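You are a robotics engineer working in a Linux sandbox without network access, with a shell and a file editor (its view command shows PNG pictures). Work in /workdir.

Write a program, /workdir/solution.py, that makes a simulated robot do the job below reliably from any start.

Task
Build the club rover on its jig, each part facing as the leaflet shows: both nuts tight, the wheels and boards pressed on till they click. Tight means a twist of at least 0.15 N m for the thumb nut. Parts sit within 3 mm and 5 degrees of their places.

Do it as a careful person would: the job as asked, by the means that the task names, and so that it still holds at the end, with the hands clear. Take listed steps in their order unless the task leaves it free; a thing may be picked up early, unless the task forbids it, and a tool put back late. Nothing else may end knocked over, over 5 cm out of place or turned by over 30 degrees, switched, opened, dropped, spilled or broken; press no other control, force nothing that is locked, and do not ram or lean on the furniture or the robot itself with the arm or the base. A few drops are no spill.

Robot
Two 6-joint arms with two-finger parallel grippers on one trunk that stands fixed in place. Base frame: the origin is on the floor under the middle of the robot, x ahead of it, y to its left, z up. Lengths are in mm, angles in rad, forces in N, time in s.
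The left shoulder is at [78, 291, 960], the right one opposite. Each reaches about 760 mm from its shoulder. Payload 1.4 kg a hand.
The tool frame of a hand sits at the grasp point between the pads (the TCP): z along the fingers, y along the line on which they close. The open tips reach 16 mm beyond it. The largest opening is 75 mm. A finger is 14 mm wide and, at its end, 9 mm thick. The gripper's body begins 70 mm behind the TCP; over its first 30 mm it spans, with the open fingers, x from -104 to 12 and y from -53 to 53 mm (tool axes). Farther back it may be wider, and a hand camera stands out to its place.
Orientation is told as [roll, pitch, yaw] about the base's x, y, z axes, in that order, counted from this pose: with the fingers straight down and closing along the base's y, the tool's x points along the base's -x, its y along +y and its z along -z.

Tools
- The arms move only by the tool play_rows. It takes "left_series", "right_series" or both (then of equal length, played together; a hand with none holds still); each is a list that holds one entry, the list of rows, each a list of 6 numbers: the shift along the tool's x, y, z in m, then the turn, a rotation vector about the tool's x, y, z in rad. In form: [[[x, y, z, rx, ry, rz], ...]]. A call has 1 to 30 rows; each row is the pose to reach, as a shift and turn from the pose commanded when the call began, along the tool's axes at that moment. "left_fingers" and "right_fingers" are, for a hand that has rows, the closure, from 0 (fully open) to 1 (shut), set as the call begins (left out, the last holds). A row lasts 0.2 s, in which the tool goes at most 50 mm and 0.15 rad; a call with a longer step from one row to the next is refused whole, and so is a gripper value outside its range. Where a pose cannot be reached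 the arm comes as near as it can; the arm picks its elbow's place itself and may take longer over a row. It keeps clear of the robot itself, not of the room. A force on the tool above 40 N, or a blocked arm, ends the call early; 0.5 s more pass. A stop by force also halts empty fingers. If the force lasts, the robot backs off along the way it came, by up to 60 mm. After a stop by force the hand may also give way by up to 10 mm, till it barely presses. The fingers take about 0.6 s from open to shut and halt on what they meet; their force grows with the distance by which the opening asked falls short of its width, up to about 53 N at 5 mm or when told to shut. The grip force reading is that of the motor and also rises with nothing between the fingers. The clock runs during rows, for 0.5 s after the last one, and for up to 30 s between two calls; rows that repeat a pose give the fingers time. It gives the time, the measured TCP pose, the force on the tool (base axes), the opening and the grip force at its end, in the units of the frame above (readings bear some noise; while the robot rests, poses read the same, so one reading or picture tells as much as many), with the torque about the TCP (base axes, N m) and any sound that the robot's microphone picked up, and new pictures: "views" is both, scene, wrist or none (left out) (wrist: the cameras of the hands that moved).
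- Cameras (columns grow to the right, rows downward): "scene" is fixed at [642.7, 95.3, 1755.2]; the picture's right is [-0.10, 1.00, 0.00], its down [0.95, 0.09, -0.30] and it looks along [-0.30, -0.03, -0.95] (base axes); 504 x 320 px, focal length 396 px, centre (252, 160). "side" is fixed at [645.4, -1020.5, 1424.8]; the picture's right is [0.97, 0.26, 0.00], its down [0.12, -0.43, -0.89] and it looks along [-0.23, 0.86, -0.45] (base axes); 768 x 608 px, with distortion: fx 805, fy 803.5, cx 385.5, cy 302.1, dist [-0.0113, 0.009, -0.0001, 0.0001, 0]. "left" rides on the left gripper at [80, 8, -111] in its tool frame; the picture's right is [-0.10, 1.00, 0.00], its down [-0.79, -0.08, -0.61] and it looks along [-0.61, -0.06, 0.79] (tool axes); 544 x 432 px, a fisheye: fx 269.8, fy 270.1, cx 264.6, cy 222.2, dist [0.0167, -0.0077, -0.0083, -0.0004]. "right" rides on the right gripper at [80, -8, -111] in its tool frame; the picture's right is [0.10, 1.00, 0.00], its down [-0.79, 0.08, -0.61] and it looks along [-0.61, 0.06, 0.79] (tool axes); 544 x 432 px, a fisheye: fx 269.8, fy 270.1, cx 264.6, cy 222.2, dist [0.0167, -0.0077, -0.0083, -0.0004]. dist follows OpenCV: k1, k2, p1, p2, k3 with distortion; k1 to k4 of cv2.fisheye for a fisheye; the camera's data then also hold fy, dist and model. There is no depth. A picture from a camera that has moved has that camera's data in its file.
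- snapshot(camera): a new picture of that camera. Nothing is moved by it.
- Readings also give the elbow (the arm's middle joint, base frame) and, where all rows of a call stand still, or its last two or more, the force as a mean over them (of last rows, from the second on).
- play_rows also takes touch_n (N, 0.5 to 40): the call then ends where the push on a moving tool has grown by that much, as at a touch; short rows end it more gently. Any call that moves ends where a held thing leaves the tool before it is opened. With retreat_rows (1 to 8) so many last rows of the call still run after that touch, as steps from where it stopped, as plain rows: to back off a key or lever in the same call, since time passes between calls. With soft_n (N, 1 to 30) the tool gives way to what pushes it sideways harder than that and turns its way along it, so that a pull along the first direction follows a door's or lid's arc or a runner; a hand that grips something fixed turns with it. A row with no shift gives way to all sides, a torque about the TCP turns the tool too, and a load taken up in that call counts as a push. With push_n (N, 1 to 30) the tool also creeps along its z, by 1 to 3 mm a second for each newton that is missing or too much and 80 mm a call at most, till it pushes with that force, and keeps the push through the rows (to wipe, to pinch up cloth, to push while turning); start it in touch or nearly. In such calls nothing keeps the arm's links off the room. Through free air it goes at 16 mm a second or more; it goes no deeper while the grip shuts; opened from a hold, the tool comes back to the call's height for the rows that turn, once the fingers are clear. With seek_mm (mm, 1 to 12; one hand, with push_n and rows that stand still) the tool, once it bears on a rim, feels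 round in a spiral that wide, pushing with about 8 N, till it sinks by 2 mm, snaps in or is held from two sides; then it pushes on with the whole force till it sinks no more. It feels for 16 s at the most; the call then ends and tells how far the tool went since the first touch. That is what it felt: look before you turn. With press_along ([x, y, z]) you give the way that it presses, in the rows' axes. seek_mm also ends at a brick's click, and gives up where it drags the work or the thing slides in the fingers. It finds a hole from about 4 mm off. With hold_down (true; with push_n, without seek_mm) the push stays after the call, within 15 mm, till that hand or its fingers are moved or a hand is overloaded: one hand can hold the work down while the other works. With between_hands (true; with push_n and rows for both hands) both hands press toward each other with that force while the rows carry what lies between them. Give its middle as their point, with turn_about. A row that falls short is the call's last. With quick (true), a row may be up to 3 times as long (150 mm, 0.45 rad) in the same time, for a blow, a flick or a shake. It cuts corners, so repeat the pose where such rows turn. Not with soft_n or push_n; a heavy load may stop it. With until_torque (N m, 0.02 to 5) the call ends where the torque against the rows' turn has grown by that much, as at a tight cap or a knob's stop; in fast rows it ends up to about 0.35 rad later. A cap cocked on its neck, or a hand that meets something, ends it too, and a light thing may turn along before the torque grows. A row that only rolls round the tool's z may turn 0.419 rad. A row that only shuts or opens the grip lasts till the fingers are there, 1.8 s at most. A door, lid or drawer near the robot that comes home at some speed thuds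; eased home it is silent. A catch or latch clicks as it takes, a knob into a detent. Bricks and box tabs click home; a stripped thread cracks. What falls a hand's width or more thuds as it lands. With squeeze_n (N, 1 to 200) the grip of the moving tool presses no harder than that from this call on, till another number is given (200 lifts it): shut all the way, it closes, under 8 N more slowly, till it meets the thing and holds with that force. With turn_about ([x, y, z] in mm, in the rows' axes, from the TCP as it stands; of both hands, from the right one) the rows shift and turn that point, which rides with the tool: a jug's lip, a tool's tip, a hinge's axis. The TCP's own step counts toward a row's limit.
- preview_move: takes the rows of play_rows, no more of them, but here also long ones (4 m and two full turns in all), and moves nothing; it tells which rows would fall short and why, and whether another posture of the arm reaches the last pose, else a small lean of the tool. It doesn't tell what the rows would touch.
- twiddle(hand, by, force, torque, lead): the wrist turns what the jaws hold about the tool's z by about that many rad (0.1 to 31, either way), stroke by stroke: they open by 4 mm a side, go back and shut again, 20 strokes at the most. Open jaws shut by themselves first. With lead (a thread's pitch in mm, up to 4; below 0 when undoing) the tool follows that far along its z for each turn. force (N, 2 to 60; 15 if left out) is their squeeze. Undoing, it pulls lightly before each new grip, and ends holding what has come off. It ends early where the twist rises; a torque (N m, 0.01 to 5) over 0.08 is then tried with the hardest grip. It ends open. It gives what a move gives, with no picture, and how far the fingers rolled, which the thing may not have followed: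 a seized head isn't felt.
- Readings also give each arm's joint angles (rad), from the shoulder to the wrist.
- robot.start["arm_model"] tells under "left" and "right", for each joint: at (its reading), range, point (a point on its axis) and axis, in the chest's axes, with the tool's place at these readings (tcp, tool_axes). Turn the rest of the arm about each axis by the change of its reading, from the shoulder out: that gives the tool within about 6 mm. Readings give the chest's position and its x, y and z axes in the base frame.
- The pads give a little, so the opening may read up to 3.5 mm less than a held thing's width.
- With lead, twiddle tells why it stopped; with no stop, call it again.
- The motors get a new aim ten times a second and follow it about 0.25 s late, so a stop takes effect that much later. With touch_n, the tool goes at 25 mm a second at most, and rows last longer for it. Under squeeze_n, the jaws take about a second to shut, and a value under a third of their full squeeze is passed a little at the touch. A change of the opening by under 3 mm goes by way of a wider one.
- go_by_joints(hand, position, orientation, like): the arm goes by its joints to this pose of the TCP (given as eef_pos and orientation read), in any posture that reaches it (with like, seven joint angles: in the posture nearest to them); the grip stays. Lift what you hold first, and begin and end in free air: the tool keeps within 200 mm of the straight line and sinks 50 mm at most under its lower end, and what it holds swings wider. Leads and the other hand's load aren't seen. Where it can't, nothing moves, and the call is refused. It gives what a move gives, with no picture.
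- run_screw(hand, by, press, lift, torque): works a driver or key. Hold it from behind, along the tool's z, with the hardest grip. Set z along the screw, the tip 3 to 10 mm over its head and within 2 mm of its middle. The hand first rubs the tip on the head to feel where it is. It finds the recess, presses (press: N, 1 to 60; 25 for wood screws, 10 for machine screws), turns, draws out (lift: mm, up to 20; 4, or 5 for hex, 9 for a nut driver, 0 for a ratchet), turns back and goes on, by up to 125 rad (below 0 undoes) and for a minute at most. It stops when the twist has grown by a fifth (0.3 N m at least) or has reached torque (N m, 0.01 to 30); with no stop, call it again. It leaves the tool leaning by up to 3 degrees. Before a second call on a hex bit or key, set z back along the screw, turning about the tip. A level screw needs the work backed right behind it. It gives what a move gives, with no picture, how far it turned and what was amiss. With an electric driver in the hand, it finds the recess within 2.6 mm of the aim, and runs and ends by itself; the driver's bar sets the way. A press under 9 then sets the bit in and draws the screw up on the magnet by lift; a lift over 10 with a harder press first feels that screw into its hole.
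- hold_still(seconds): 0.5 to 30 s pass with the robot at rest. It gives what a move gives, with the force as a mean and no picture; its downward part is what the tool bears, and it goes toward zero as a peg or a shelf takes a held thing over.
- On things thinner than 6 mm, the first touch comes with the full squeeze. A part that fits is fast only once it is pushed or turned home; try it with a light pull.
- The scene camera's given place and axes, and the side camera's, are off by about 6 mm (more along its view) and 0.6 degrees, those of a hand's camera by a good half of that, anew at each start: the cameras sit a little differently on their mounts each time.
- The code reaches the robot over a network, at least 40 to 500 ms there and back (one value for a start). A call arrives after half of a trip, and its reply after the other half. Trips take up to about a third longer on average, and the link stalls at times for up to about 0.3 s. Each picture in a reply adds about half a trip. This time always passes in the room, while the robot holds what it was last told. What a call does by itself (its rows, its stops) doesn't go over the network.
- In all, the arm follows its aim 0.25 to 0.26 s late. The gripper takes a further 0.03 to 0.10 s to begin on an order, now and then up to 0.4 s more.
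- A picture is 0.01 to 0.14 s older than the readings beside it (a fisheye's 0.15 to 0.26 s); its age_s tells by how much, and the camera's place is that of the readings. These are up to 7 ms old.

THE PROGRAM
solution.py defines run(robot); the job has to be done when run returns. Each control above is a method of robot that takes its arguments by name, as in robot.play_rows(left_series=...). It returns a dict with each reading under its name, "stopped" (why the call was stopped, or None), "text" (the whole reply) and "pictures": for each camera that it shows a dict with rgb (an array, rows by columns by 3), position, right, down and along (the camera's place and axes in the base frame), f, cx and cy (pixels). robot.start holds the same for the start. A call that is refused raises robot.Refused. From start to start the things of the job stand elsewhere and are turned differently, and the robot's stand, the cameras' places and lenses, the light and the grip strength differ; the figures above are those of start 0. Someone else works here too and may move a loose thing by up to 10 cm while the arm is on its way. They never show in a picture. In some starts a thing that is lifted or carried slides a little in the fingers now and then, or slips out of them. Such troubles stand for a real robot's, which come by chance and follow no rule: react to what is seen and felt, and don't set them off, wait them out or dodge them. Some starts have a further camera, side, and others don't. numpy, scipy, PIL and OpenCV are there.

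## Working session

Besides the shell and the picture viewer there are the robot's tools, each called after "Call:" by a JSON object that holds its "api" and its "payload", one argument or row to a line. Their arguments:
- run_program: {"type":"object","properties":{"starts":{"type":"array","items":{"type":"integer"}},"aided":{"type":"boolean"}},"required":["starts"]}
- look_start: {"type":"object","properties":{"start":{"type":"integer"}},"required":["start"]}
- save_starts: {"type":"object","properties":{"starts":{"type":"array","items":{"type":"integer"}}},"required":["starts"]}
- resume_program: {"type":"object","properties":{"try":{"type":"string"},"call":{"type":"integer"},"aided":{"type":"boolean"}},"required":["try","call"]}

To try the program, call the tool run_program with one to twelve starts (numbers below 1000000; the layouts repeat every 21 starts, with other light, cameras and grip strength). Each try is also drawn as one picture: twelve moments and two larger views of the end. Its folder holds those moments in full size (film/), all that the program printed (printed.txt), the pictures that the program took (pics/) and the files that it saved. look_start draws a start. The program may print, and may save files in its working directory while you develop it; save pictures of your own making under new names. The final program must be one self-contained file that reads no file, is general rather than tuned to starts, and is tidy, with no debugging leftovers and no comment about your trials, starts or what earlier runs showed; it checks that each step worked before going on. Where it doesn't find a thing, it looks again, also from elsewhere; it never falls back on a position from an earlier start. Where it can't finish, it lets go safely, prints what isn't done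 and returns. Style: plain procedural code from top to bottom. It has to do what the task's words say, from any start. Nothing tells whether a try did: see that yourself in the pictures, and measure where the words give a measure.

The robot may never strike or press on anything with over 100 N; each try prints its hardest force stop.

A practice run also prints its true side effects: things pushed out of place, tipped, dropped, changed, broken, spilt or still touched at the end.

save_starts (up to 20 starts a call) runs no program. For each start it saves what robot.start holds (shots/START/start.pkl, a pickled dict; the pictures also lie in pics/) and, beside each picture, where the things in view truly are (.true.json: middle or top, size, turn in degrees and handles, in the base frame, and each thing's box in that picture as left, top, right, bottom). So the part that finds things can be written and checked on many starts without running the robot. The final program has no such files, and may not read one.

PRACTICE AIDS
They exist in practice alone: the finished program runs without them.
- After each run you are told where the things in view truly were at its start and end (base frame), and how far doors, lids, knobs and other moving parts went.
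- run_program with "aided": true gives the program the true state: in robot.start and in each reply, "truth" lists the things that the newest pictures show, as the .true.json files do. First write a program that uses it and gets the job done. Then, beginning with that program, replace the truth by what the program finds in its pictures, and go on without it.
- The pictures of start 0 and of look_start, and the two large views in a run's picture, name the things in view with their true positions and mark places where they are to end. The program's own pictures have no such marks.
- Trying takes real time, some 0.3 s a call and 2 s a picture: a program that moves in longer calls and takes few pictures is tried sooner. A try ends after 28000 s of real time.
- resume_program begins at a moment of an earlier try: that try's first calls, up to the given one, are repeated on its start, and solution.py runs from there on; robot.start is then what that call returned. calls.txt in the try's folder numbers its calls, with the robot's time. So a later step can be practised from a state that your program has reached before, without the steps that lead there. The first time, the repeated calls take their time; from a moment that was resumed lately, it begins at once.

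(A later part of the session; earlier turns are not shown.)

```bash
cd /workdir/dev/src; cat a_geom.py b_solid.py c_models.py c_parts.py
```

```text
"""Builds the club rover on its jig.

Lengths are in mm. Poses are 4 x 4 matrices in the jig frame unless said otherwise: its origin lies on the
floor under the middle of the chassis, x runs along the wheels' axle, y toward the leaflet and z up.
"""
from contextlib import suppress
from functools import lru_cache
from types import SimpleNamespace as Record

import cv2
import numpy as np
from scipy.ndimage import gaussian_filter
from scipy.spatial import ConvexHull
from scipy.spatial.transform import Rotation

HANDS = ("left", "right")
OTHER = {"left": "right", "right": "left"}
EYE = np.eye(4)
UP = np.array([0, 0, 1.0])


class Trouble(Exception):
    """A step did not work out as planned."""


# ---------------------------------------------------------------- poses

def shift(*xyz):
    pose = np.eye(4)
    pose[:3, 3] = np.ravel(xyz)
    return pose


def turn(axis, angle):
    """Pose (or stack of poses) turned about a coordinate axis."""
    angle = np.asarray(angle, float)
    pose = np.zeros(angle.shape + (4, 4))
    i, j = (axis + 1) % 3, (axis + 2) % 3
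    pose[..., axis, axis] = pose[..., 3, 3] = 1
    pose[..., i, i] = pose[..., j, j] = np.cos(angle)
    pose[..., j, i] = np.sin(angle)
    pose[..., i, j] = -np.sin(angle)
    return pose


def pose_of(axes, place):
    pose = shift(place)
    pose[:3, :3] = axes
    return pose


def inverse(pose):
    back = np.zeros_like(pose)
    back[..., :3, :3] = np.swapaxes(pose[..., :3, :3], -1, -2)
    back[..., :3, 3] = -(back[..., :3, :3] @ pose[..., :3, 3:])[..., 0]
    back[..., 3, 3] = 1
    return back


def from_step(step):
    """Pose from a shift and a rotation vector."""
    return pose_of(Rotation.from_rotvec(step[3:]).as_matrix(), step[:3])


def to_step(pose):
    return np.concatenate([pose[..., :3, 3], Rotation.from_matrix(pose[..., :3, :3]).as_rotvec()], -1)


def carry(pose, points):
    """Points moved by a pose, or by each of a stack of poses."""
    if pose.ndim == 2:
        return points @ pose[:3, :3].T + pose[:3, 3]
    return points @ np.swapaxes(pose[..., :3, :3], -1, -2) + pose[..., None, :3, 3]


def norm(vectors):
    return np.linalg.norm(vectors, axis=-1)


def unit(vector):
    return vector / (norm(vector)[..., None] + 1e-12)


def apart(a, b):
    """Distance and angle (degrees) between two poses."""
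    step = to_step(inverse(a) @ b)
    return norm(step[..., :3]), np.degrees(norm(step[..., 3:]))


# ---------------------------------------------------------------- the arms' geometry (robot's base frame)

ARM_FOOT = {"left": np.array([60.0, 300, 960]), "right": np.array([60.0, -300, 960])}
SHOULDER, UPPER_ARM, FOREARM, WRIST, HAND = 20.0, 264.0, (245.0, 0, 60.0), 74.0, (44.0, 0, 166.3)
JOINT_LOW = np.array([-2.5, -1.535, 0.035, -1.535, -1.535, -2.059])
JOINT_HIGH = np.array([2.5, 2.059, 3.054, 1.535, 1.535, 2.059])
FINGERS_DOWN = np.diag([-1.0, 1, -1])


def link_poses(hand, q):
    """Upper arm, forearm, both wrist links and tool at these joint angles."""
    upper = shift(ARM_FOOT[hand]) @ turn(2, q[..., 0]) @ shift(SHOULDER, 0, 0) @ turn(1, q[..., 1])
    fore = upper @ shift(0, 0, UPPER_ARM) @ turn(1, q[..., 2] - np.pi / 2)
    wrist = fore @ shift(FOREARM) @ turn(1, q[..., 3] + np.pi / 2)
    flange = wrist @ shift(0, 0, WRIST) @ turn(0, q[..., 4])
    return upper, fore, wrist, flange, flange @ turn(2, q[..., 5]) @ shift(HAND)


def tool_pose(hand, q):
    return link_poses(hand, q)[-1]


def joint_angles(hand, tool):
    """Joint angles for tool poses, and the room left to the nearest limit (negative: out of reach)."""
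    x, z = tool[..., :3, 0], tool[..., :3, 2]
    centre = tool[..., :3, 3] - HAND[0] * x - HAND[2] * z - ARM_FOOT[hand]
    swing = np.arctan2(centre[..., 1], centre[..., 0])
    cos, sin = np.cos(swing), np.sin(swing)
    pitch = np.arctan2(-z[..., 2], z[..., 0] * cos + z[..., 1] * sin)
    lean = np.arcsin(np.clip(z[..., 0] * sin - z[..., 1] * cos, -1, 1))
    out = np.hypot(centre[..., 0], centre[..., 1]) - SHOULDER - WRIST * np.cos(pitch)
    up = centre[..., 2] + WRIST * np.sin(pitch)
    span, fore = np.hypot(out, up), np.hypot(FOREARM[0], FOREARM[2])
    bend = np.arccos(np.clip((span ** 2 - UPPER_ARM ** 2 - fore ** 2) / (2 * UPPER_ARM * fore), -1, 1))
    shoulder = np.arctan2(out, up) - np.arctan2(fore * np.sin(bend), UPPER_ARM + fore * np.cos(bend))
    elbow = bend + np.arctan2(FOREARM[2], FOREARM[0])
    level = np.stack([-np.sin(pitch) * cos, -np.sin(pitch) * sin, -np.cos(pitch)], -1)
    roll = np.arctan2((np.cross(level, x) * z).sum(-1), (level * x).sum(-1))
    q = np.stack([swing, shoulder, elbow, pitch - shoulder - elbow + np.pi / 2, lean, roll], -1)
    room = np.minimum(q - JOINT_LOW, JOINT_HIGH - q).min(-1)
    return q, np.minimum(room, (UPPER_ARM + fore - span) / 100)


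def read_pose(reply, hand):
    axes = Rotation.from_euler("xyz", reply[hand + "_orientation"]).as_matrix() @ FINGERS_DOWN
    return pose_of(axes, reply[hand + "_eef_pos"])


def pointing(place, heading, tilt=0.0):
    """Tool pose with the fingers tilted from straight down toward a heading (both in degrees)."""
    return shift(place) @ turn(2, np.radians(heading)) @ turn(1, -np.radians(tilt)) @ pose_of(FINGERS_DOWN, (0, 0, 0))


# ---------------------------------------------------------------- cameras

def camera_pose(picture):
    u, _, v = np.linalg.svd(np.array([picture["right"], picture["down"], picture["along"]]).T)
    return pose_of(u @ v, picture["position"])


def project(view, points):
    """Pixels of points given in the camera's axes."""
    x, y, z = points[..., 0], points[..., 1], points[..., 2]
    if view.fisheye:
        radius = np.hypot(x, y) + 1e-9
        angle = np.arctan2(radius, z)
        scale = angle * np.polyval(view.bend, np.minimum(angle * angle, 1.9)) / radius
    else:
        z = np.maximum(z, 1)
        scale = np.polyval(view.bend, np.minimum((x * x + y * y) / (z * z), 1)) / z
    return np.stack([x * scale, y * scale], -1) * view.focal + view.centre


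def rays(view, pixels):
    """Unit rays through pixels, in the camera's axes."""
    flat = (pixels - view.centre) / view.focal
    radius = norm(flat)[..., None] + 1e-9
    angle = radius
    for _ in range(4):
        angle = radius / np.polyval(view.bend, np.minimum(angle * angle, 1.9))
    if not view.fisheye:
        angle = np.arctan(angle)
    return np.concatenate([flat / radius * np.sin(angle), np.cos(angle)], -1)


def in_picture(view, pixels):
    inside = ((pixels > 3) & (pixels < np.array(view.rgb.shape[1::-1]) - 4)).all(-1)
    return inside & (norm(pixels - view.centre) < view.focal[0]) if view.fisheye else inside


def sample(image, pixels):
    """Values of an image at a 2-D array of pixels."""
    return cv2.remap(image, pixels.astype(np.float32), None, cv2.INTER_LINEAR, borderMode=cv2.BORDER_REPLICATE)


def pixel_grid(view, pitch):
    rows, columns = view.rgb.shape[:2]
    grid = np.mgrid[pitch // 2:columns:pitch, pitch // 2:rows:pitch].reshape(2, -1).T
    return grid[in_picture(view, grid)]


def new_view(picture, pose):
    """A picture with its lens and the pose of its camera."""
    fisheye = picture.get("model") == "fisheye"
    k = list(picture["dist"]) if picture.get("dist") is not None else [0] * 5
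    view = Record(rgb=picture["rgb"], pose=pose, fisheye=fisheye, near=[], hand=None,
                  bend=k[3::-1] + [1] if fisheye else [k[4], k[1], k[0], 1],
                  focal=np.array([picture["f"], picture.get("fy") or picture["f"]]),
                  centre=np.array([picture["cx"], picture["cy"]]) - 0.5)
    set_gain(view, np.ones(3))
    return view


def set_gain(view, gain):
    view.gain = np.float32(gain)
    view.image = cv2.GaussianBlur(view.rgb * view.gain, (0, 0), 0.6)


# ---------------------------------------------------------------- painted convex solids

# Typical colour, and how widely the brightness varies.
PAINTS = {
    "mat": (82, 118, 101, 1), "wood": (158, 137, 92, 1), "table": (199, 204, 198, 1), "paper": (209, 211, 207, 1),
    "blue": (28, 59, 127, 1), "navy": (71, 98, 127, 1), "white": (195, 203, 205, 1.2), "socket": (48, 53, 60, 1),
    "slot": (34, 36, 37, 1), "stud": (90, 78, 47, 1.5), "steel": (120, 128, 124, 2.2), "grey": (58, 60, 66, 1.2),
    "black": (30, 31, 33, 1.1), "brass": (112, 91, 33, 2), "bore": (55, 42, 15, 1.3), "yellow": (210, 183, 33, 1.2),
    "red": (180, 40, 37, 1.1), "hole": (55, 35, 32, 1.5), "orange": (155, 66, 24, 1.3), "hub": (100, 106, 100, 1.4),
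    "cell": (39, 128, 70, 1.1), "copper": (160, 80, 42, 1.3), "green": (29, 90, 46, 1.1), "maroon": (138, 35, 31, 1.1),
    "trimmer": (45, 90, 185, 1), "teal": (28, 92, 96, 1.2), "mesh": (70, 76, 79, 1.2), "gold": (150, 135, 75, 1.6),
}
PAINT_INDEX = {name: index for index, name in enumerate(PAINTS)}


def tone(rgb):
    """Two hue values and the log of the brightness, scaled so that 1 is a typical spread."""
    red, green, blue = np.moveaxis(np.asarray(rgb, np.float32), -1, 0)
    total = red + green + blue + 60
    return np.stack([11 * (red - green) / total, 6.5 * (red + green - 2 * blue) / total, 2.2 * np.log(total)], -1)


COLOURS = np.array([paint[:3] for paint in PAINTS.values()], float)
TONES = tone(COLOURS)
TONE_SPREADS = np.array([(1, 1, paint[3]) for paint in PAINTS.values()], np.float32)


def likeness(tones, paint):
    """From 1 to 0: how well tones fit a paint. Paint -1 is unknown."""
    unlike = (((tones - TONES[paint]) / TONE_SPREADS[paint]) ** 2).sum(-1)
    return np.where(paint < 0, 0.5, 1 / (1 + unlike / 2.5))


def loft(paint, *rings):
    """Convex solid through rings of corners."""
    rings = np.array(rings, float)
    corners = rings.reshape(-1, 3)
    planes = ConvexHull(corners).equations
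    planes = planes[np.unique(planes.round(4) + 0.0, axis=0, return_index=True)[1]]
    edges = np.concatenate([np.stack([rings, np.roll(rings, 1, 1)], 2), np.stack([rings[:-1], rings[1:]], 2)])
    middle = (corners.min(0) + corners.max(0)) / 2
    return Record(paint=PAINT_INDEX[paint], planes=planes, edges=edges.reshape(-1, 2, 3), corners=corners,
                  middle=middle, radius=norm(corners - middle).max())


def box(paint, *spans):
    """Each span is a pair of bounds, or a width about zero."""
    x, y, z = [(-span / 2, span / 2) if np.isscalar(span) else span for span in spans]
    return loft(paint, *[[(x[0], y[0], h), (x[1], y[0], h), (x[1], y[1], h), (x[0], y[1], h)] for h in z])


def about(middle, width):
    return middle - width / 2, middle + width / 2


def rod(paint, axis, middle, *stations, sides=16):
    """Round solid along an axis; each station is a place on the axis and the diameter there."""
    angles = np.arange(sides) * 2 * np.pi / sides
    circle = np.c_[np.cos(angles), np.sin(angles)] * (1 + (np.pi / sides) ** 2 / 3) / 2
    return loft(paint, *[np.insert(circle * across + middle, axis, at, 1) for at, across in stations])


def moved(solid, pose):
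    normals = solid.planes[:, :3] @ pose[:3, :3].T
    return Record(paint=solid.paint, planes=np.c_[normals, solid.planes[:, 3] - normals @ pose[:3, 3]], edges=carry(pose, solid.edges),
                  corners=carry(pose, solid.corners), middle=carry(pose, solid.middle), radius=solid.radius)


def model(solids, pitch=2.0, counts=None):
    """Solids with points along their edges."""
    edges = np.concatenate([solid.edges for solid in solids])
    owner = np.repeat(np.arange(len(solids)), [len(solid.edges) for solid in solids])
    along = edges[:, 1] - edges[:, 0]
    if counts is None:
        counts = np.maximum(1, np.round(norm(along) / np.maximum(pitch, 0.35 * np.sqrt(norm(along))))).astype(int)
    edge = np.repeat(np.arange(len(edges)), counts)
    share = np.concatenate([(np.arange(count) + 0.5) / count for count in counts])
    return Record(solids=solids, counts=counts, points=edges[edge, 0] + along[edge] * share[:, None],
                  along=unit(along[edge]), owner=owner[edge], corners=np.concatenate([s.corners for s in solids]),
                  middles=np.array([s.middle for s in solids]), radii=np.array([s.radius for s in solids]))


def cast(scene, eye, directions):
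    """What rays from the pose `eye` meet in a list of (model, pose): depth, paint, index in the list, solid."""
    depth = np.full(len(directions), 1e4)
    paint, thing, piece = np.full((3, len(directions)), -1)
    for index, (shape, pose) in enumerate(scene):
        local = inverse(pose) @ eye
        origin, ways = local[:3, 3], directions @ local[:3, :3].T
        toward = shape.middles - origin
        tangent = (toward ** 2).sum(1) - shape.radii ** 2
        passes = (toward @ ways.T > np.sqrt(np.maximum(tangent, 0))[:, None]) | (tangent < 0)[:, None]
        for number in np.flatnonzero(passes.any(1)):
            solid, chosen = shape.solids[number], np.flatnonzero(passes[number])
            slope = solid.planes[:, :3] @ ways[chosen].T + 1e-12
            reach = -(solid.planes[:, :3] @ origin + solid.planes[:, 3])[:, None] / slope
            enters, leaves = np.where(slope < 0, reach, -1e9).max(0), np.where(slope > 0, reach, 1e9).min(0)
            hit = (enters < leaves) & (enters > 0) & (enters < depth[chosen])
            chosen = chosen[hit]
            depth[chosen], paint[chosen], thing[chosen], piece[chosen] = enters[hit], solid.paint, index, number
    return depth, paint, thing, piece


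def distance_to(shape, points):
    """Lower bound of each point's distance from a model; negative inside."""
    return np.min([(points @ s.planes[:, :3].T + s.planes[:, 3]).max(-1) for s in shape.solids], 0)


# ---------------------------------------------------------------- the bench, the chassis and the gripper

TABLE, MAT, DECK = 740.0, 750.0, 773.6
SIDES = (-1, 1)
STUD = (27.3, 56.15)
STUD_TOP, SOCKET_TOP = DECK + 40.3, DECK + 8.4
BATTERY_BAY, MOTOR_BAY = (0.0, 47.75), (46.55, 46.2)
CONTROLLER_SOCKET, SONAR_SOCKET, LINE_SOCKET = (18.16, -20.8), (0.0, -59.1), (0.0, -80.3)


def frame(paint, x, y, z, wall):
    return [box(paint, (x[0], x[0] + wall), y, z), box(paint, (x[1] - wall, x[1]), y, z),
            box(paint, (x[0] + wall, x[1] - wall), (y[0], y[0] + wall), z),
            box(paint, (x[0] + wall, x[1] - wall), (y[1] - wall, y[1]), z)]


def socket(x, y, width, length):
    return [box("socket", about(x, width), about(y, length), (DECK, SOCKET_TOP)),
            box("slot", about(x, width - 4.9), about(y, length - 4.9), (SOCKET_TOP, SOCKET_TOP + 0.02))]


def chassis_solids():
    walls = (DECK, DECK + 5.5)
    solids = [box("blue", 120, 172, (DECK - 1.8, DECK))]
    solids += frame("white", (-19, 19), about(BATTERY_BAY[1], 64.3), walls, 2.37)
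    solids += socket(*SONAR_SOCKET, 15.9, 7.3) + socket(*LINE_SOCKET, 26.05, 7.3)
    for side in SIDES:
        stud = (side * STUD[0], STUD[1])
        solids += frame("white", about(side * MOTOR_BAY[0], 24.9), about(MOTOR_BAY[1], 71.35), walls, 2.37)
        solids += socket(side * CONTROLLER_SOCKET[0], CONTROLLER_SOCKET[1], 7.3, 44.05)
        solids += [rod("stud", 2, stud, (DECK, 7.6), (DECK + 22.4, 7.6), sides=12),
                   rod("steel", 2, stud, (DECK + 22.4, 4.7), (STUD_TOP, 4.7), sides=12)]
    return solids


def bench_solids():
    """The table, both work boards and the wooden blocks that are fixed to the green one."""
    block = 765.5
    solids = [box("table", (-500, 620), (-204.3, 560), (TABLE - 30, TABLE)),
              box("wood", 720, (-164.9, 144.9), (TABLE, MAT - 0.02)), box("mat", 712.5, (-161.1, 141.1), (MAT - 1, MAT)),
              box("wood", (366.2, 606), (65.9, 486), (TABLE, MAT - 0.02)), box("navy", (370, 602), (69.7, 482), (MAT - 1, MAT)),
              box("paper", (-346.2, -245.5), (-159.3, -144.8), (MAT, MAT + 0.2)),
              box("wood", about(260.4, 89), (-79.6, 99.8), (MAT, block))]
    for x, y, width, length in ((242.2, 61.2, 2.6, 41.3), (278.6, 61.2, 2.6, 41.3), (260.4, -9.5, 10.8, 2.6), (260.4, -71.7, 20.8, 2.6)):
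        solids.append(box("slot", about(x, width), about(y, length), (block, block + 0.02)))
    for side in SIDES:
        solids += [box("wood", about(side * 64.85, 7.5), (-49.8, -15.4), (MAT, 772.7)),
                   box("wood", about(side * 47.8, 14.4), (87, 92.3), (MAT, 772.3)),
                   box("wood", about(side * 48.7, 12.3), (-93.5, -88.2), (MAT, 772.7)),
                   box("wood", about(side * 48, 14.8), 172, (MAT, 771.6)),
                   box("wood", about(side * 160.8, 29.4), about(65.5, 58.2), (MAT, 760.2)),
                   box("wood", about(-260.8 + side * 35.1, 7.4), about(-80, 39.4), (MAT, 757.8))]
    return solids


def finger_solids(gap):
    """Both fingers in the tool's frame. Each section: z, x from and to, thickness at both of these."""
    sections = ((15.5, -4.6, 5.8, 2.7, 2.7), (6.3, -13.6, 6.1, 3.4, 4.3), (-12, -26.8, 6.3, 4, 7.3), (-38.4, -60, 6.3, 4, 18.3))
    solids = []
    for side in SIDES:
        rings = [[(x, side * (gap / 2 + y), z) for x, y in ((back, 0), (front, 0), (front, thick), (back, thin))]
                 for z, back, front, thin, thick in sections]
        solids += [loft("grey", near, far) for near, far in zip(rings, rings[1:])]
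    return solids


BENCH = model(bench_solids(), 3)
CHASSIS = model(chassis_solids(), 2)
SETTING = model(BENCH.solids + CHASSIS.solids, 3)
PALM = model([box("grey", (-104, 12), 130, (-111, -44)), box("grey", (-70, 6), 125, (-44, -38.4))])


# ---------------------------------------------------------------- the parts, each in the axes that it has when built in

def battery_solids():
    solids = [box("black", 31.8, 57.6, (-10, -2))] + frame("black", (-15.9, 15.9), (-28.8, 28.8), (-2, 5.3), 1.5)
    for side in SIDES:
        solids += [rod("cell", 1, (side * 7.4, 1.5), (-side * 24.9, 14.4), (side * 12.8, 14.4)),
                   rod("copper", 1, (side * 7.4, 1.5), (side * 12.8, 14.4), (side * 24.9, 14.4))]
    return solids


def bevelled(paint, width, height, bevel, y):
    x, z = width / 2, height / 2
    ring = [(x, z - bevel), (x - bevel, z), (bevel - x, z), (-x, z - bevel)]
    ring += [(-a, -b) for a, b in ring]
    return loft(paint, *[[(a, at, b) for a, b in ring] for at in y])


def motor_solids():
    return [bevelled("yellow", 18.8, 21.8, 1, (-3.7, 32)), box("yellow", 8.6, (-15, -3.7), 21.6),
            bevelled("steel", 15, 18.8, 3.4, (-27, -3.7)), bevelled("black", 16.3, 18.7, 1, (-31.2, -27)),
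            rod("white", 0, (SHAFT_Y, 0), (9.4, 7.5), (15, 7.5), sides=12),
            rod("white", 0, (SHAFT_Y, 0), (15, 4.7), (22.8, 4.7), sides=12)]


def clamp_solids():
    return [box("red", 108, 22, 8)] + [rod("hole", 2, (side * 27.1, 0), (-4.02, 6.3), (4.02, 6.3), sides=12) for side in SIDES]


def nut_solids():
    return [rod("brass", 2, (0, 0), (-2, 22.7), (6.4, 22.7), (7, 21.5), sides=24), rod("brass", 2, (0, 0), (-7, 13), (-2, 13)),
            rod("bore", 2, (0, 0), (-7.02, 5.5), (7.02, 5.5), sides=10)]


def wheel_solids():
    return [rod("black", 0, (0, 0), (-8, 52), (-6, 56), (6, 56), (8, 52), sides=32),
            rod("orange", 0, (0, 0), (0, 41.7), (8.02, 41.7), sides=24), rod("hub", 0, (0, 0), (-8.02, 41.4), (0, 41.4), sides=24)]


def controller_solids():
    solids = [box("green", 43.9, 52, (-1.6, 0)), box("steel", 12.7, (10, 25.5), (0, 9)),
              box("black", 12.9, about(-6.1, 12.9), (0, 1.5)), box("red", about(12, 4.6), about(-18.2, 4.6), (0, 2.8))]
    for side in SIDES:
        x = side * CONTROLLER_SOCKET[0]
        solids += [box("black", about(x, 6.8), 42.5, (-8.6, -1.6)), box("gold", about(x, 0.8), 39, (-14.7, -8.6))]
    return solids


def line_sensor_solids():
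    return [box("maroon", 75.8, 28.7, (-1.6, 0)), box("black", 75.6, (-14, -2.9), (-24.6, -1.6)),
            box("black", 24.2, about(10.7, 6.5), (-8.6, -1.6)), box("gold", 19, about(10.7, 0.8), (-14.7, -8.6))
            ] + [box("trimmer", about(14 * place, 4.7), about(-7.6, 4.7), (0, 2.9)) for place in range(-2, 3)]


def sonar_solids():
    solids = [box("teal", 45.1, 1.6, 21), box("black", 13.6, (-8, 3.5), (-14.6, -10.5)), box("gold", 8.8, 0.8, (-20.8, -14.6)),
              box("black", 26, (0.8, 1.1), 7)]
    for side in SIDES:
        solids += [rod("steel", 1, (side * 13.1, 0), (-12.5, 14.6), (-11.6, 15.8), (-0.8, 15.8)),
                   rod("mesh", 1, (side * 13.1, 0), (-12.52, 12.2), (-12, 12.2))]
    return solids


# The room that a finger takes, in steps: z from and to, back edge, thickness.
FINGER_STEPS = ((5.5, 16, -7, 9), (-13, 5.5, -31, 10), (-30, -13, -52, 17), (-44, -30, -62, 22))


def body_blocks(gap):
    """The room that the fingers' bases, the gripper's body, the wrist and the camera take: x, half width and z of each block."""
    return (((-97, 8), gap / 2 + 24, (-70, -44)), ((-104, 12), max(54, gap / 2 + 24), (-100, -70)), ((-95, 5), 50, (-200, -100)),
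            ((66, 90), 17, (-136, -104)), ((92, 104), 17, (-136, -121)), ((12, 66), 12, (-130, -112)))


def pad_points(gap, outside=True):
    """Points on the bulk of both fingers, or on their inner faces alone, in the tool's frame."""
    points = []
    for start, end, back, thick in FINGER_STEPS:
        for z in np.arange(end, start, -6.2 if end > 0 else -9):
            for x in np.linspace(back, 7, int((7 - back) / (4.6 - min(z, 0) / 8)) + 1):
                points += [(x, side * (gap / 2 + y * thick), z) for side in SIDES for y in ((0, 0.5, 1) if outside else (0,))]
    return np.array(points)


def body_points(gap):
    """Points on the gripper's body, its camera and the wrist, in the tool's frame."""
    points = []
    for x, y, z in body_blocks(gap):
        counts = [int((b - a) / 22) + 2 for a, b in (x, (-y, y), z)]
        grid = np.stack(np.meshgrid(*[np.linspace(0, 1, count) for count in counts]), -1).reshape(-1, 3)
        grid = grid[((grid == 0) | (grid == 1)).any(1)]
        points.append(grid * (x[1] - x[0], 2 * y, z[1] - z[0]) + (x[0], -y, z[0]))
    return np.concatenate(points)


def distance_to_gripper(points, gap):
    """Lower bound of each point's distance from a gripper whose fingers open a little from this gap."""
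    blocks = [(x, (0, y), z) for x, y, z in body_blocks(gap + 8)]
    blocks += [((back, 7), (gap / 2, gap / 2 + thick + 4), (start, end)) for start, end, back, thick in FINGER_STEPS]
    x, y, z = points[..., 0], np.abs(points[..., 1]), points[..., 2]
    return np.min([np.max([np.abs(at - np.mean(span)) - np.ptp(span) / 2 for at, span in zip((x, y, z), block)], 0) for block in blocks], 0)


def grasps_of(shape, pinches):
    """Tool poses in a part's frame, their widths and costs. A pinch is an axis, a width, a cost and spots to hold."""
    poses, widths, costs = [], [], []
    for axis, width, cost, spots in pinches:
        skin = np.r_[pad_points(width + 4.2, False), pad_points(width + 11, False)]
        for rank, spot in enumerate(spots):
            for way in SIDES:
                start = pose_of(np.roll(np.diag([1.0, way, way]), axis - 1, 0), spot)
                for depth in (4, 8, 12):
                    tools = start @ turn(1, np.radians(np.arange(0, 360, 5))) @ shift(0, 0, -depth)
                    tools = tools[distance_to(shape, carry(tools, skin)).min(1) > 1.8]
                    tools = tools[distance_to(shape, carry(tools, body_points(width)[::3])).min(1) > 6]
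                    poses += list(tools)
                    widths += [width] * len(tools)
                    costs += [cost + 0.5 * rank / len(spots) + (depth / 12) ** 2 * 0.5] * len(tools)
    return Record(poses=np.array(poses), widths=np.array(widths), costs=np.array(costs))


def resting_poses(shape, turns):
    """The ways in which a part can lie on a level floor through the origin, each with the angle that tips it over."""
    volumes = np.array([ConvexHull(solid.corners).volume for solid in shape.solids])
    weight_at = volumes @ shape.middles / volumes.sum()
    rests = []
    for plane in np.unique(ConvexHull(shape.corners).equations.round(5), axis=0):
        axes = Rotation.align_vectors([(0, 0, -1)], [plane[:3]])[0].as_matrix()
        height = -(plane[:3] @ weight_at + plane[3])
        pose = pose_of(axes, (0, 0, height)) @ shift(-weight_at)
        corners = carry(pose, shape.corners)
        margin = -ConvexHull(corners[corners[:, 2] < 0.1, :2], qhull_options="QJ").equations[:, 2].max()
        rests.append(Record(pose=pose, tipping=np.degrees(np.arctan2(margin, height))))
    kept = []
    for rest in sorted(rests, key=lambda rest: -rest.tipping):
        if rest.tipping > 1 and all(((other.pose @ turns)[:, 2, :3] @ rest.pose[2, :3]).max() < 0.985 for other in kept):
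            kept.append(rest)
    return kept


def new_kind(name, solids, telling, pinches, turns=(EYE,), round_about=None):
    """`turns` leave the part as it is; a round part may turn freely about one axis."""
    shape = model(solids, 1.5)
    if round_about is not None:
        turns = turn(round_about, np.radians(np.arange(0, 360, 15)))
    return Record(name=name, shape=shape, turns=np.array(turns), round_about=round_about, pinches=pinches, grasps=None,
                  telling=telling.split(), looks=None,
                  rests=resting_poses(shape, np.array(turns)),
                  middle=(shape.corners.min(0) + shape.corners.max(0)) / 2, radius=np.ptp(shape.corners, axis=0).max() / 2)


SHAFT_Y = 20.3
HALF_TURNS = [turn(axis, np.pi) for axis in range(3)]
BATTERY = new_kind("battery holder", battery_solids(), "cell copper",
                   [(0, 32, 0, [(0, y, z) for y in (0, -12, -20, -26) for z in (1, 3)]), (1, 57.5, 0, [(0, 0, 1)])], (EYE, HALF_TURNS[2]))
MOTOR = new_kind("motor", motor_solids(), "yellow",
                 [(0, 18.8, 0, [(0, y, z) for y in (0, -13, -20, -25, -29) for z in (1.5, -2)]), (2, 22.2, 0, [(0, 4, 0)])])
CLAMP = new_kind("clamp", clamp_solids(), "red", [(1, 22, 0, [(x, 0, 0) for x in (0, 12, -12, 44, -44)])], [EYE] + HALF_TURNS)
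NUT = new_kind("thumb nut", nut_solids(), "brass", [(1, 22.7, 0, [(0, 0, 3), (0, 0, 5)])], round_about=2)
WHEEL = new_kind("wheel", wheel_solids(), "black orange", [(1, 56, 0, [(0, 0, 0), (3, 0, 0)]), (0, 16, 2.5, [(0, 0, 24)])], round_about=0)
CONTROLLER = new_kind("controller", controller_solids(), "green", [(0, 43.9, 0, [(0, 0, -1), (0, -8, -1)]), (1, 52, 0, [(0, 0, -1)])])
LINE_SENSOR = new_kind("line sensor", line_sensor_solids(), "maroon",
                       [(1, 28.7, 0, [(x, 0, -2) for x in (0, 14, -14, 28, -28)]),
                        (2, 27.5, 0.5, [(x, -8.5, -10.85) for x in (7, -7, 21, -21, 34, -34)])])
SONAR = new_kind("sonar", sonar_solids(), "teal",
                 [(0, 45.1, 0, [(0, -1, 2), (0, -1, 6)]), (1, 13.4, 0, [(x, -5.8, z) for x in (15, -15) for z in (2, 5)]),
                  (2, 21, 0, [(x, -1, 0) for x in (17, -17, 20, -20)]), (2, 15.8, 0.3, [(x, y, 0) for x in (14, -14) for y in (-9, -11)])])


def new_parts():
    """The parts in the leaflet's order, each with its place, the way that it goes in and how far."""
    def part(kind, home, stroke, drop, sink=2.6, forces=(2,), way=(0, 0, -1), side=0, plug=(0, 0, 0), foot=None):
        return Record(kind=kind, name={-1: "left ", 0: "", 1: "right "}[side] + kind.name, home=home, stroke=stroke, drop=drop,
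                      sink=sink, forces=forces, way=np.array(way, float), side=side, plug=np.array(plug, float), foot=foot,
                      clicks=len(forces) > 1, pose=None, spot=None, views=[], plain=False,
                      done=False, fast=False, tries=0)
    axle, board = DECK + 11.2, SOCKET_TOP + 8.6
    parts = [part(BATTERY, shift(*BATTERY_BAY, DECK + 10), 5.5, 2, foot=(16, 29, 10))]
    parts += [part(MOTOR, shift(side * MOTOR_BAY[0], MOTOR_BAY[1], axle) @ turn(1, np.pi * (side < 0)), 5.5, 2, side=side,
                   foot=(9.4, 32.3, 11.2)) for side in SIDES]
    parts += [part(CLAMP, shift(0, STUD[1], DECK + 26.4), 18, 7)]
    parts += [part(NUT, shift(side * STUD[0], STUD[1], DECK + 37.4), 10, 4, side=side) for side in SIDES]
    parts += [part(WHEEL, shift(side * 70.0, MOTOR_BAY[1] + SHAFT_Y, axle) @ turn(2, np.pi * (side < 0)), 7, 0, 4, (2, 3.5, 5, 7),
                   (-side, 0, 0), side)
              for side in SIDES]
    parts += [part(CONTROLLER, shift(0, CONTROLLER_SOCKET[1], board), 6, 2, forces=(2, 4, 7, 10), plug=(0, 0, -14)),
              part(LINE_SENSOR, shift(0, LINE_SOCKET[1] - 10.7, board), 6, 2, forces=(2, 4, 7, 10), plug=(0, 10.7, -14)),
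              part(SONAR, shift(*SONAR_SOCKET, SOCKET_TOP + 14.6), 6, 0, -1.5, (4, 7.5, 10.5, 13), plug=(0, 0, -20.8))]
    return parts
```

```bash
cd /workdir/dev/src; cat g_clear.py h_move.py
```

```text
# ---------------------------------------------------------------- keeping clear

STANDOFF = 35.0
MAP_CORNER, MAP_SIZE = np.array([-700, -620]), (1400, 1100)
ROBOT_PLATE = model([box("grey", (-200, 180), 930, (800, 858))] + [
    rod("grey", 2, ARM_FOOT[hand][:2], (858, 130), (1010, 130), sides=8) for hand in HANDS], 50)
STUD_ROOM = model([rod("steel", 2, (side * STUD[0], STUD[1]), (DECK, 13), (STUD_TOP + 1, 13), sides=8) for side in SIDES], 50)
OBSTACLES = model([box("paper", 500, (184 + 6 * n, 400), (TABLE, TABLE + 12 * n + 6)) for n in range(23)] + [
    box("black", (400, 640), (75, 500), (TABLE, 800)), box("black", (-520, -385), (85, 300), (TABLE, 753))], 50)


def height_map(job, without=()):
    """Heights of all that stands on the bench, a cell a millimetre: with a small margin and with a wider one."""
    things = [(job.setting, EYE), (STUD_ROOM, job.chassis), (OBSTACLES, EYE), (ROBOT_PLATE, inverse(job.jig))]
    things += [(part.kind.shape, part.pose) for part in job.parts if part.pose is not None and not any(part is p for p in without)]
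    tops = [carry(pose, solid.corners) for shape, pose in things for solid in shape.solids]
    heights = np.full(MAP_SIZE[::-1], TABLE, np.float32)
    for corners in sorted(tops, key=lambda corners: corners[:, 2].max()):
        outline_ = cv2.convexHull(np.round(corners[:, :2] - MAP_CORNER).astype(np.int32))
        cv2.fillConvexPoly(heights, outline_, float(max(TABLE, corners[:, 2].max())))
    return [cv2.dilate(heights, np.ones((size, size))) for size in (1, 7, 25)]


def clearance(heights, poses, points):
    """Least height above the map of points that ride on each pose."""
    places = carry(poses.astype(np.float32), points.astype(np.float32))
    cells = np.clip((places[..., :2] - MAP_CORNER + 0.5).astype(np.int32), 0, np.array(MAP_SIZE) - 1)
    return (places[..., 2] - heights[cells[..., 1], cells[..., 0]]).min(-1)


def opening_for(width):
    return min(75.0, width + 14)


def reach_cost(job, arm, tools):
    q, room = solve(job, arm, tools)
    return np.where(room > 0.035, 0.06 / np.maximum(room, 0.01), np.inf)


def grasp_table(job, arm, grasps, poses, maps, slack, lift):
    """The cost of each grasp on a part at each of these poses (infinite: it can't be had), and the tool's poses.

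    The fingers need `slack` of room on each side, and the hand must also reach the pose shifted by `lift`.
    """
    tools = poses[:, None] @ grasps.poses
    cost = np.where(tools[..., 2, 2] < -0.45, grasps.costs + 1 + tools[..., 2, 2], np.inf)
    for change in (lambda t: t, lambda t: shift(lift) @ t, lambda t: t @ shift(0, 0, -STANDOFF)):
        left = np.isfinite(cost)
        cost[left] += reach_cost(job, arm, change(tools[left])) / 3
    for width in np.unique(grasps.widths):
        for points, tight, wide, need in hand_hull(width, slack):
            left = np.isfinite(cost) & (grasps.widths == width)
            if left.any():
                cost[left] += np.where(clearance(maps[tight], tools[left], points) > need, 0, np.inf)
                left &= np.isfinite(cost)
                cost[left] += np.clip(1 - clearance(maps[wide], tools[left], points) / (4 * need), 0, 1) * 0.7
    return cost, tools


@lru_cache(None)
def hand_hull(width, slack):
    """Points on the gripper's body and on its fingers, each with the maps to check them on and the room they need."""
    gap = min(75, width + 2 * slack)
    return (body_points(gap), 1, 2, 3), (np.r_[pad_points(gap), pad_points(width, False)[:30]], 0, 1, 1)


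def grasp_costs(job, arm, grasps, poses, maps, slack=5, lift=(0, 0, 25)):
    """For each grasp its least cost on a part at any of these poses, and the part's pose that gives it."""
    cost = grasp_table(job, arm, grasps, poses, maps, slack, lift)[0]
    return cost.min(0), poses[cost.argmin(0)]


# ---------------------------------------------------------------- moving

ARM_BALLS = 11
STIFFNESS = np.array([80, 80, 80, 10, 10, 10]) * 1000.0
REST = {"left": np.array([0.9, -0.15, 1.45, 1.25, 0, 0]), "right": np.array([-0.9, -0.15, 1.45, 1.25, 0, 0])}


def take_readings(job, reply):
    for line in reply["text"].splitlines():
        if line.startswith("heard"):
            job.heard += line.replace(",", " ").split()[1:]
    for arm in job.arms.values():
        arm.q = joint_angles(arm.hand, read_pose(reply, arm.hand))[0]
        arm.gap = reply[arm.hand + "_finger_gap"]
        if arm.held is not None:
            arm.held.pose = actual(job, arm) @ arm.grip


def actual(job, arm):
    return true_tool(job, arm, arm.q)


def aimed(arm):
    return joint_angles(arm.hand, arm.aim)[0]


def commanded(job, arm):
    return true_tool(job, arm, aimed(arm))


def play(job, arm, path, gap=None, **options):
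    """Plays rows of joint angles, and opens or shuts the fingers to `gap` as they begin. Gives the last reply."""
    aims = tool_pose(arm.hand, np.array(path))
    if gap is not None:
        options[arm.hand + "_fingers"] = float(np.clip(1 - gap / 75, 0, 1))
    for first in range(0, len(aims), 30):
        batch = aims[first:first + 30]
        rows = to_step(inverse(arm.aim) @ batch) * (0.001, 0.001, 0.001, 1, 1, 1)
        reply = job.robot.play_rows(**{arm.hand + "_series": [rows.tolist()]}, **options)
        take_readings(job, reply)
        arm.aim = batch[-1]
        short = [f"{key}: {value}" for key, value in reply.items() if "out of reach" in key]
        if reply["stopped"] or short or "push_n" in options:
            arm.aim, arm.lost = read_pose(reply, arm.hand), True
        if short or (reply["stopped"] and "until_torque" not in options):
            raise Trouble(f"the {arm.hand} arm was stopped: {reply['stopped'] or short[0]}")
    return reply


def regain_aim(job, arm):
    """After a stop the commanded pose is known only roughly: command the present pose anew."""
    if arm.lost:
        aim = tool_pose(arm.hand, np.clip(arm.q, JOINT_LOW + 0.02, JOINT_HIGH - 0.02))
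        angles = Rotation.from_matrix(aim[:3, :3] @ FINGERS_DOWN).as_euler("xyz")
        try:
            take_readings(job, job.robot.go_by_joints(hand=arm.hand, position=aim[:3, 3].tolist(), orientation=angles.tolist()))
            arm.aim, arm.lost = aim, False
        except job.robot.Refused:
            pass


def timed(hand, path, pace):
    """Rows along a finely spaced path of joint angles: `pace` mm a row at most, easing in and out."""
    tools = tool_pose(hand, path)
    far, angle = apart(tools[:-1], tools[1:])
    run = np.r_[0, np.cumsum(np.maximum(far / pace, angle / min(8, pace / 3)) + 1e-9)]
    count = int(run[-1] + 1) + (run[-1] > 1.5)
    steps = np.ones(count)
    steps[[0, -1]] = 0.5
    at = np.cumsum(steps) / steps.sum() * run[-1]
    return np.stack([np.interp(at, run, angles) for angles in path.T], 1)


def between(start, end, count):
    """Poses on the straight way from one to another, both included."""
    step = to_step(inverse(start) @ end)
    poses = np.tile(EYE, (count, 1, 1))
    shares = np.linspace(0, 1, count)[:, None]
    poses[:, :3, :3], poses[:, :3, 3] = Rotation.from_rotvec(shares * step[3:]).as_matrix(), shares * step[:3]
    return start @ poses


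def follow(job, arm, tools, pace=20.0, hold=0, gap=None, **options):
    """Commands the tool along true poses."""
    rows = timed(arm.hand, np.r_[[aimed(arm)], joints_for(job, arm, np.array(tools)[1:])], pace)
    return play(job, arm, np.r_[rows, [rows[-1]] * hold] if hold else rows, gap, **options)


def glide(job, arm, goal, pace=20.0, hold=0, gap=None, **options):
    return follow(job, arm, between(commanded(job, arm), goal, 12), pace, hold, gap, **options)


def stay(job, arm, rows, gap=None, **options):
    return play(job, arm, [aimed(arm)] * rows, gap, **options)


def joints_for(job, arm, tools):
    q, room = solve(job, arm, tools)
    if np.min(room) < 0.002:
        raise Trouble(f"a pose is out of the {arm.hand} arm's reach")
    return q


def creep(job, arm, goal, rows=4, gap=None):
    """Goes slowly to a pose nearby in free air, and learns by how much the command must lead the soft joints."""
    q = joints_for(job, arm, goal)
    play(job, arm, np.linspace(aimed(arm), q + arm.lead, rows + 1)[1:], gap)
    arm.lead = arm.lead + 0.45 * (q - arm.q)


def hover(job, arm, goal, within, tries, spot=EYE):
    """Creeps until a spot on the tool is truly within so many mm of its goal, along each axis."""
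    for _ in range(tries):
        creep(job, arm, goal, int(3 + apart(actual(job, arm), goal)[0] / 8))
        if (np.abs((goal @ spot - actual(job, arm) @ spot)[:3, 3]) <= within).all():
            return True
    return False


def arm_spheres(job, arm, q, as_read=False):
    """Middles (one set for each row of q) and radii of spheres that cover an arm, truly or as its readings have it."""
    errors = arm.errors * (not as_read)
    upper, fore, wrist, flange, tool = link_poses(arm.hand, q + joint_errors(q, errors))
    hand = [(x, y, -75, 36) for x in (-80, -45, -10) for y in (-40, 0, 40)] + [(80, 0, -120, 28), (42, 0, -120, 22), (-44, 0, -125, 52)]
    hand += [(x, side * (arm.gap / 2 + 4), z, r) for side in SIDES for x, z, r in ((0, 9, 8), (-4, -3, 11), (-11, -18, 17), (-26, -36, 28))]
    hand += [(*carry(arm.grip, arm.held.kind.middle), arm.held.kind.radius)] if arm.held is not None else []
    groups = ((upper, [(0, 0, z, 48) for z in (70, 140, 200, 264)]), (fore, [(x, 0, 58, 46) for x in (50, 115, 180, 245)]),
              (wrist, [(0, 0, 74, 48), (-68, 0, 70, 44), (-45, 0, 30, 36)]), (tool, hand))
    middles = np.concatenate([carry(stand_pose(job, arm, errors) @ link, np.array(balls)[:, :3]) for link, balls in groups], -2)
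    return middles, np.concatenate([np.array(balls)[:, 3] for _, balls in groups])


def arms_apart(job, arm, q, other_q, balls=None):
    """Least distance from an arm at each row of q to the other arm, or to that one's first few spheres.

    The robot guards itself by its readings, so these must stay apart as well as the true arms.
    """
    gaps = []
    for as_read in (False, True):
        mine, radii = arm_spheres(job, arm, np.atleast_2d(q), as_read)
        theirs, their_radii = arm_spheres(job, job.arms[OTHER[arm.hand]], np.atleast_2d(other_q), as_read)
        gaps.append((norm(mine[:, :, None] - theirs[:, None, :balls]) - radii[:, None] - their_radii[:balls]).min((1, 2)))
    return np.min(gaps, 0)


def hand_points(arm):
    points = [pad_points(arm.gap)[::4], body_points(arm.gap)]
    return np.concatenate(points + ([carry(arm.grip, arm.held.kind.shape.corners)] if arm.held is not None else []))


def route(job, arm, goal_q):
    """A clear path of joint angles to the goal, or None. Where no plain way is clear, it first leads out of each end's narrows."""
    other, ends_q = job.arms[OTHER[arm.hand]], np.array([aimed(arm), goal_q])
    maps, points, ends = height_map(job, [arm.held, other.held]), hand_points(arm), true_tool(job, arm, ends_q)
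    near, low = arms_apart(job, arm, ends_q, other.q), np.minimum(clearance(maps[0], ends, points), 0)

    def is_clear(path):
        tools = true_tool(job, arm, path)
        away = np.array([far + 2 * angle for far, angle in (apart(end, tools) for end in ends)])
        clear = np.where(away.min(0) > 45, clearance(maps[2], tools, points) > 12,
                         clearance(maps[0], tools, points) > np.minimum(away.min(0) / 4, 3) + low[away.argmin(0)] - 1)
        return clear & (arms_apart(job, arm, path, other.q) > np.minimum((away / 5 + near[:, None] - 4).min(0), 35))
    random, exits = np.random.default_rng(0), [[q] for q in ends_q]
    for _ in range(5):
        outer = np.array([steps[-1] for steps in exits])
        for rise in (0, 25, 50, 90, 140, None):
            raised, room = solve(job, arm, shift(0, 0, rise or 0) @ true_tool(job, arm, outer))
            raised = np.where(room[:, None] > 0.03, raised, outer - np.eye(6)[1] * (140 if rise is None else rise) / 400)
            tucked = [np.r_[q[0], REST[arm.hand][1:]] for q in raised] if rise is None else []
            stops = exits[0] + [raised[0]] + tucked + [raised[1]] + exits[1][::-1]
            path = np.concatenate([np.linspace(a, b, int(np.abs(a - b).max() / 0.025) + 2) for a, b in zip(stops, stops[1:])])
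            if is_clear(path).all():
                return path
        for steps in exits:
            tried = np.clip(steps[-1] + random.normal(0, 0.11, (80, 6)), JOINT_LOW + (0.05, 0.05, 0.35, 0.05, 0.05, 0.05), JOINT_HIGH - 0.05)
            room = np.minimum(clearance(maps[2], true_tool(job, arm, tried), points), arms_apart(job, arm, tried, other.q))
            room = np.minimum(room, 70) - 30 * norm(tried - steps[-1])
            steps += next(([q] for q in tried[np.argsort(-room)[:25]] if is_clear(np.linspace(steps[-1], q, 12)).all()), [])
    return None


def way_to(job, arm, goal_q):
    """A clear path to these joint angles, or None. The other arm makes way if it must."""
    regain_aim(job, arm)
    other = job.arms[OTHER[arm.hand]]
    path = route(job, arm, goal_q) if arms_apart(job, arm, goal_q, other.q)[0] > 45 or other.held is not None else None
    if path is None and other.held is None and goal_q is not REST[arm.hand] and park(job, other):
        path = route(job, arm, goal_q)
    return path


def travel(job, arm, goal_q, gap=None):
    path = way_to(job, arm, goal_q)
    if path is None:
        raise Trouble(f"the {arm.hand} arm finds no clear way")
    rows = timed(arm.hand, path, 44)
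    play(job, arm, np.r_[rows, rows[-1:]], gap)
    arm.lead = 0.6 * (goal_q - arm.q)


def park(job, arm):
    """Takes an arm out of the way. Tells whether it had to move."""
    away = norm(arm.q - REST[arm.hand]) > 0.1
    if away:
        travel(job, arm, REST[arm.hand])
    return away


def travel_to(job, arm, goal, gap=None):
    travel(job, arm, joints_for(job, arm, goal), gap)


def look(job, arm):
    picture = job.robot.snapshot(camera=arm.hand)["pictures"][arm.hand]
    arm.q = joint_angles(arm.hand, camera_pose(picture) @ inverse(arm.mount))[0]
    if arm.held is not None:
        arm.held.pose = actual(job, arm) @ arm.grip
    view = hand_view(job, arm, picture)
    if arm.held is not None:
        arm.held.pose = actual(job, arm) @ arm.grip
    return view


def look_from(job, arm, q):
    """The picture from these joint angles, or None if the arm can't get there."""
    try:
        travel(job, arm, q)
    except Trouble:
        return None
    return hands_seen_from(job, look(job, arm))


def viewpoints(job, arm, target, distances):
    """Joint angles at which the hand's camera sees a point from clear air, with the lines of sight."""
    choices = np.arange(0, 360, 15), (-20, -5, 10, 25, 40, 55), distances, (0.1, 0.35, 0.58), (-0.3, 0, 0.3)
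    headings, tilts, fars, rises, asides = [values.ravel() for values in np.meshgrid(*choices)]
    tools = turn(2, np.radians(headings)) @ turn(1, -np.radians(tilts)) @ pose_of(FINGERS_DOWN, (0, 0, 0))
    cameras = tools @ mount_pose(arm)
    sights = (cameras @ turn(1, asides) @ turn(0, rises))[:, :3, 2]
    tools[:, :3, 3] = target - sights * fars[:, None] - cameras[:, :3, 3]
    q, room = solve(job, arm, tools)
    on_stand = carry(job.jig @ tools, np.array([(0, 0, 0), (80, 0, -111), (-90, 0, -80)]))[..., 0].min(1) < 205
    good = (room > 0.08) & ~on_stand & (sights[:, 2] < -0.3)
    good[good] = clearance(np.maximum(height_map(job, [arm.held])[2], MAT + 45), tools[good], hand_points(arm)) > 20
    return q[good], sights[good], fars[good]


def force_offset(job, arm, q, point, force):
    """How far the joints' command must lead for the soft joints to press with a force at a point."""
    tool = true_tool(job, arm, q)
    moved = true_tool(job, arm, q + 1e-4 * np.eye(6)) @ inverse(tool)
    return (carry(moved, point[None])[:, 0] - point) @ force / 1e-4 / STIFFNESS


def start_job(robot):
    job = Record(robot=robot, parts=new_parts(), heard=[], chassis=EYE, setting=SETTING,
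                 arms={hand: new_arm(robot.start, hand) for hand in HANDS})
    job.jig, _ = find_jig(robot.start["pictures"]["scene"])
    return job
```

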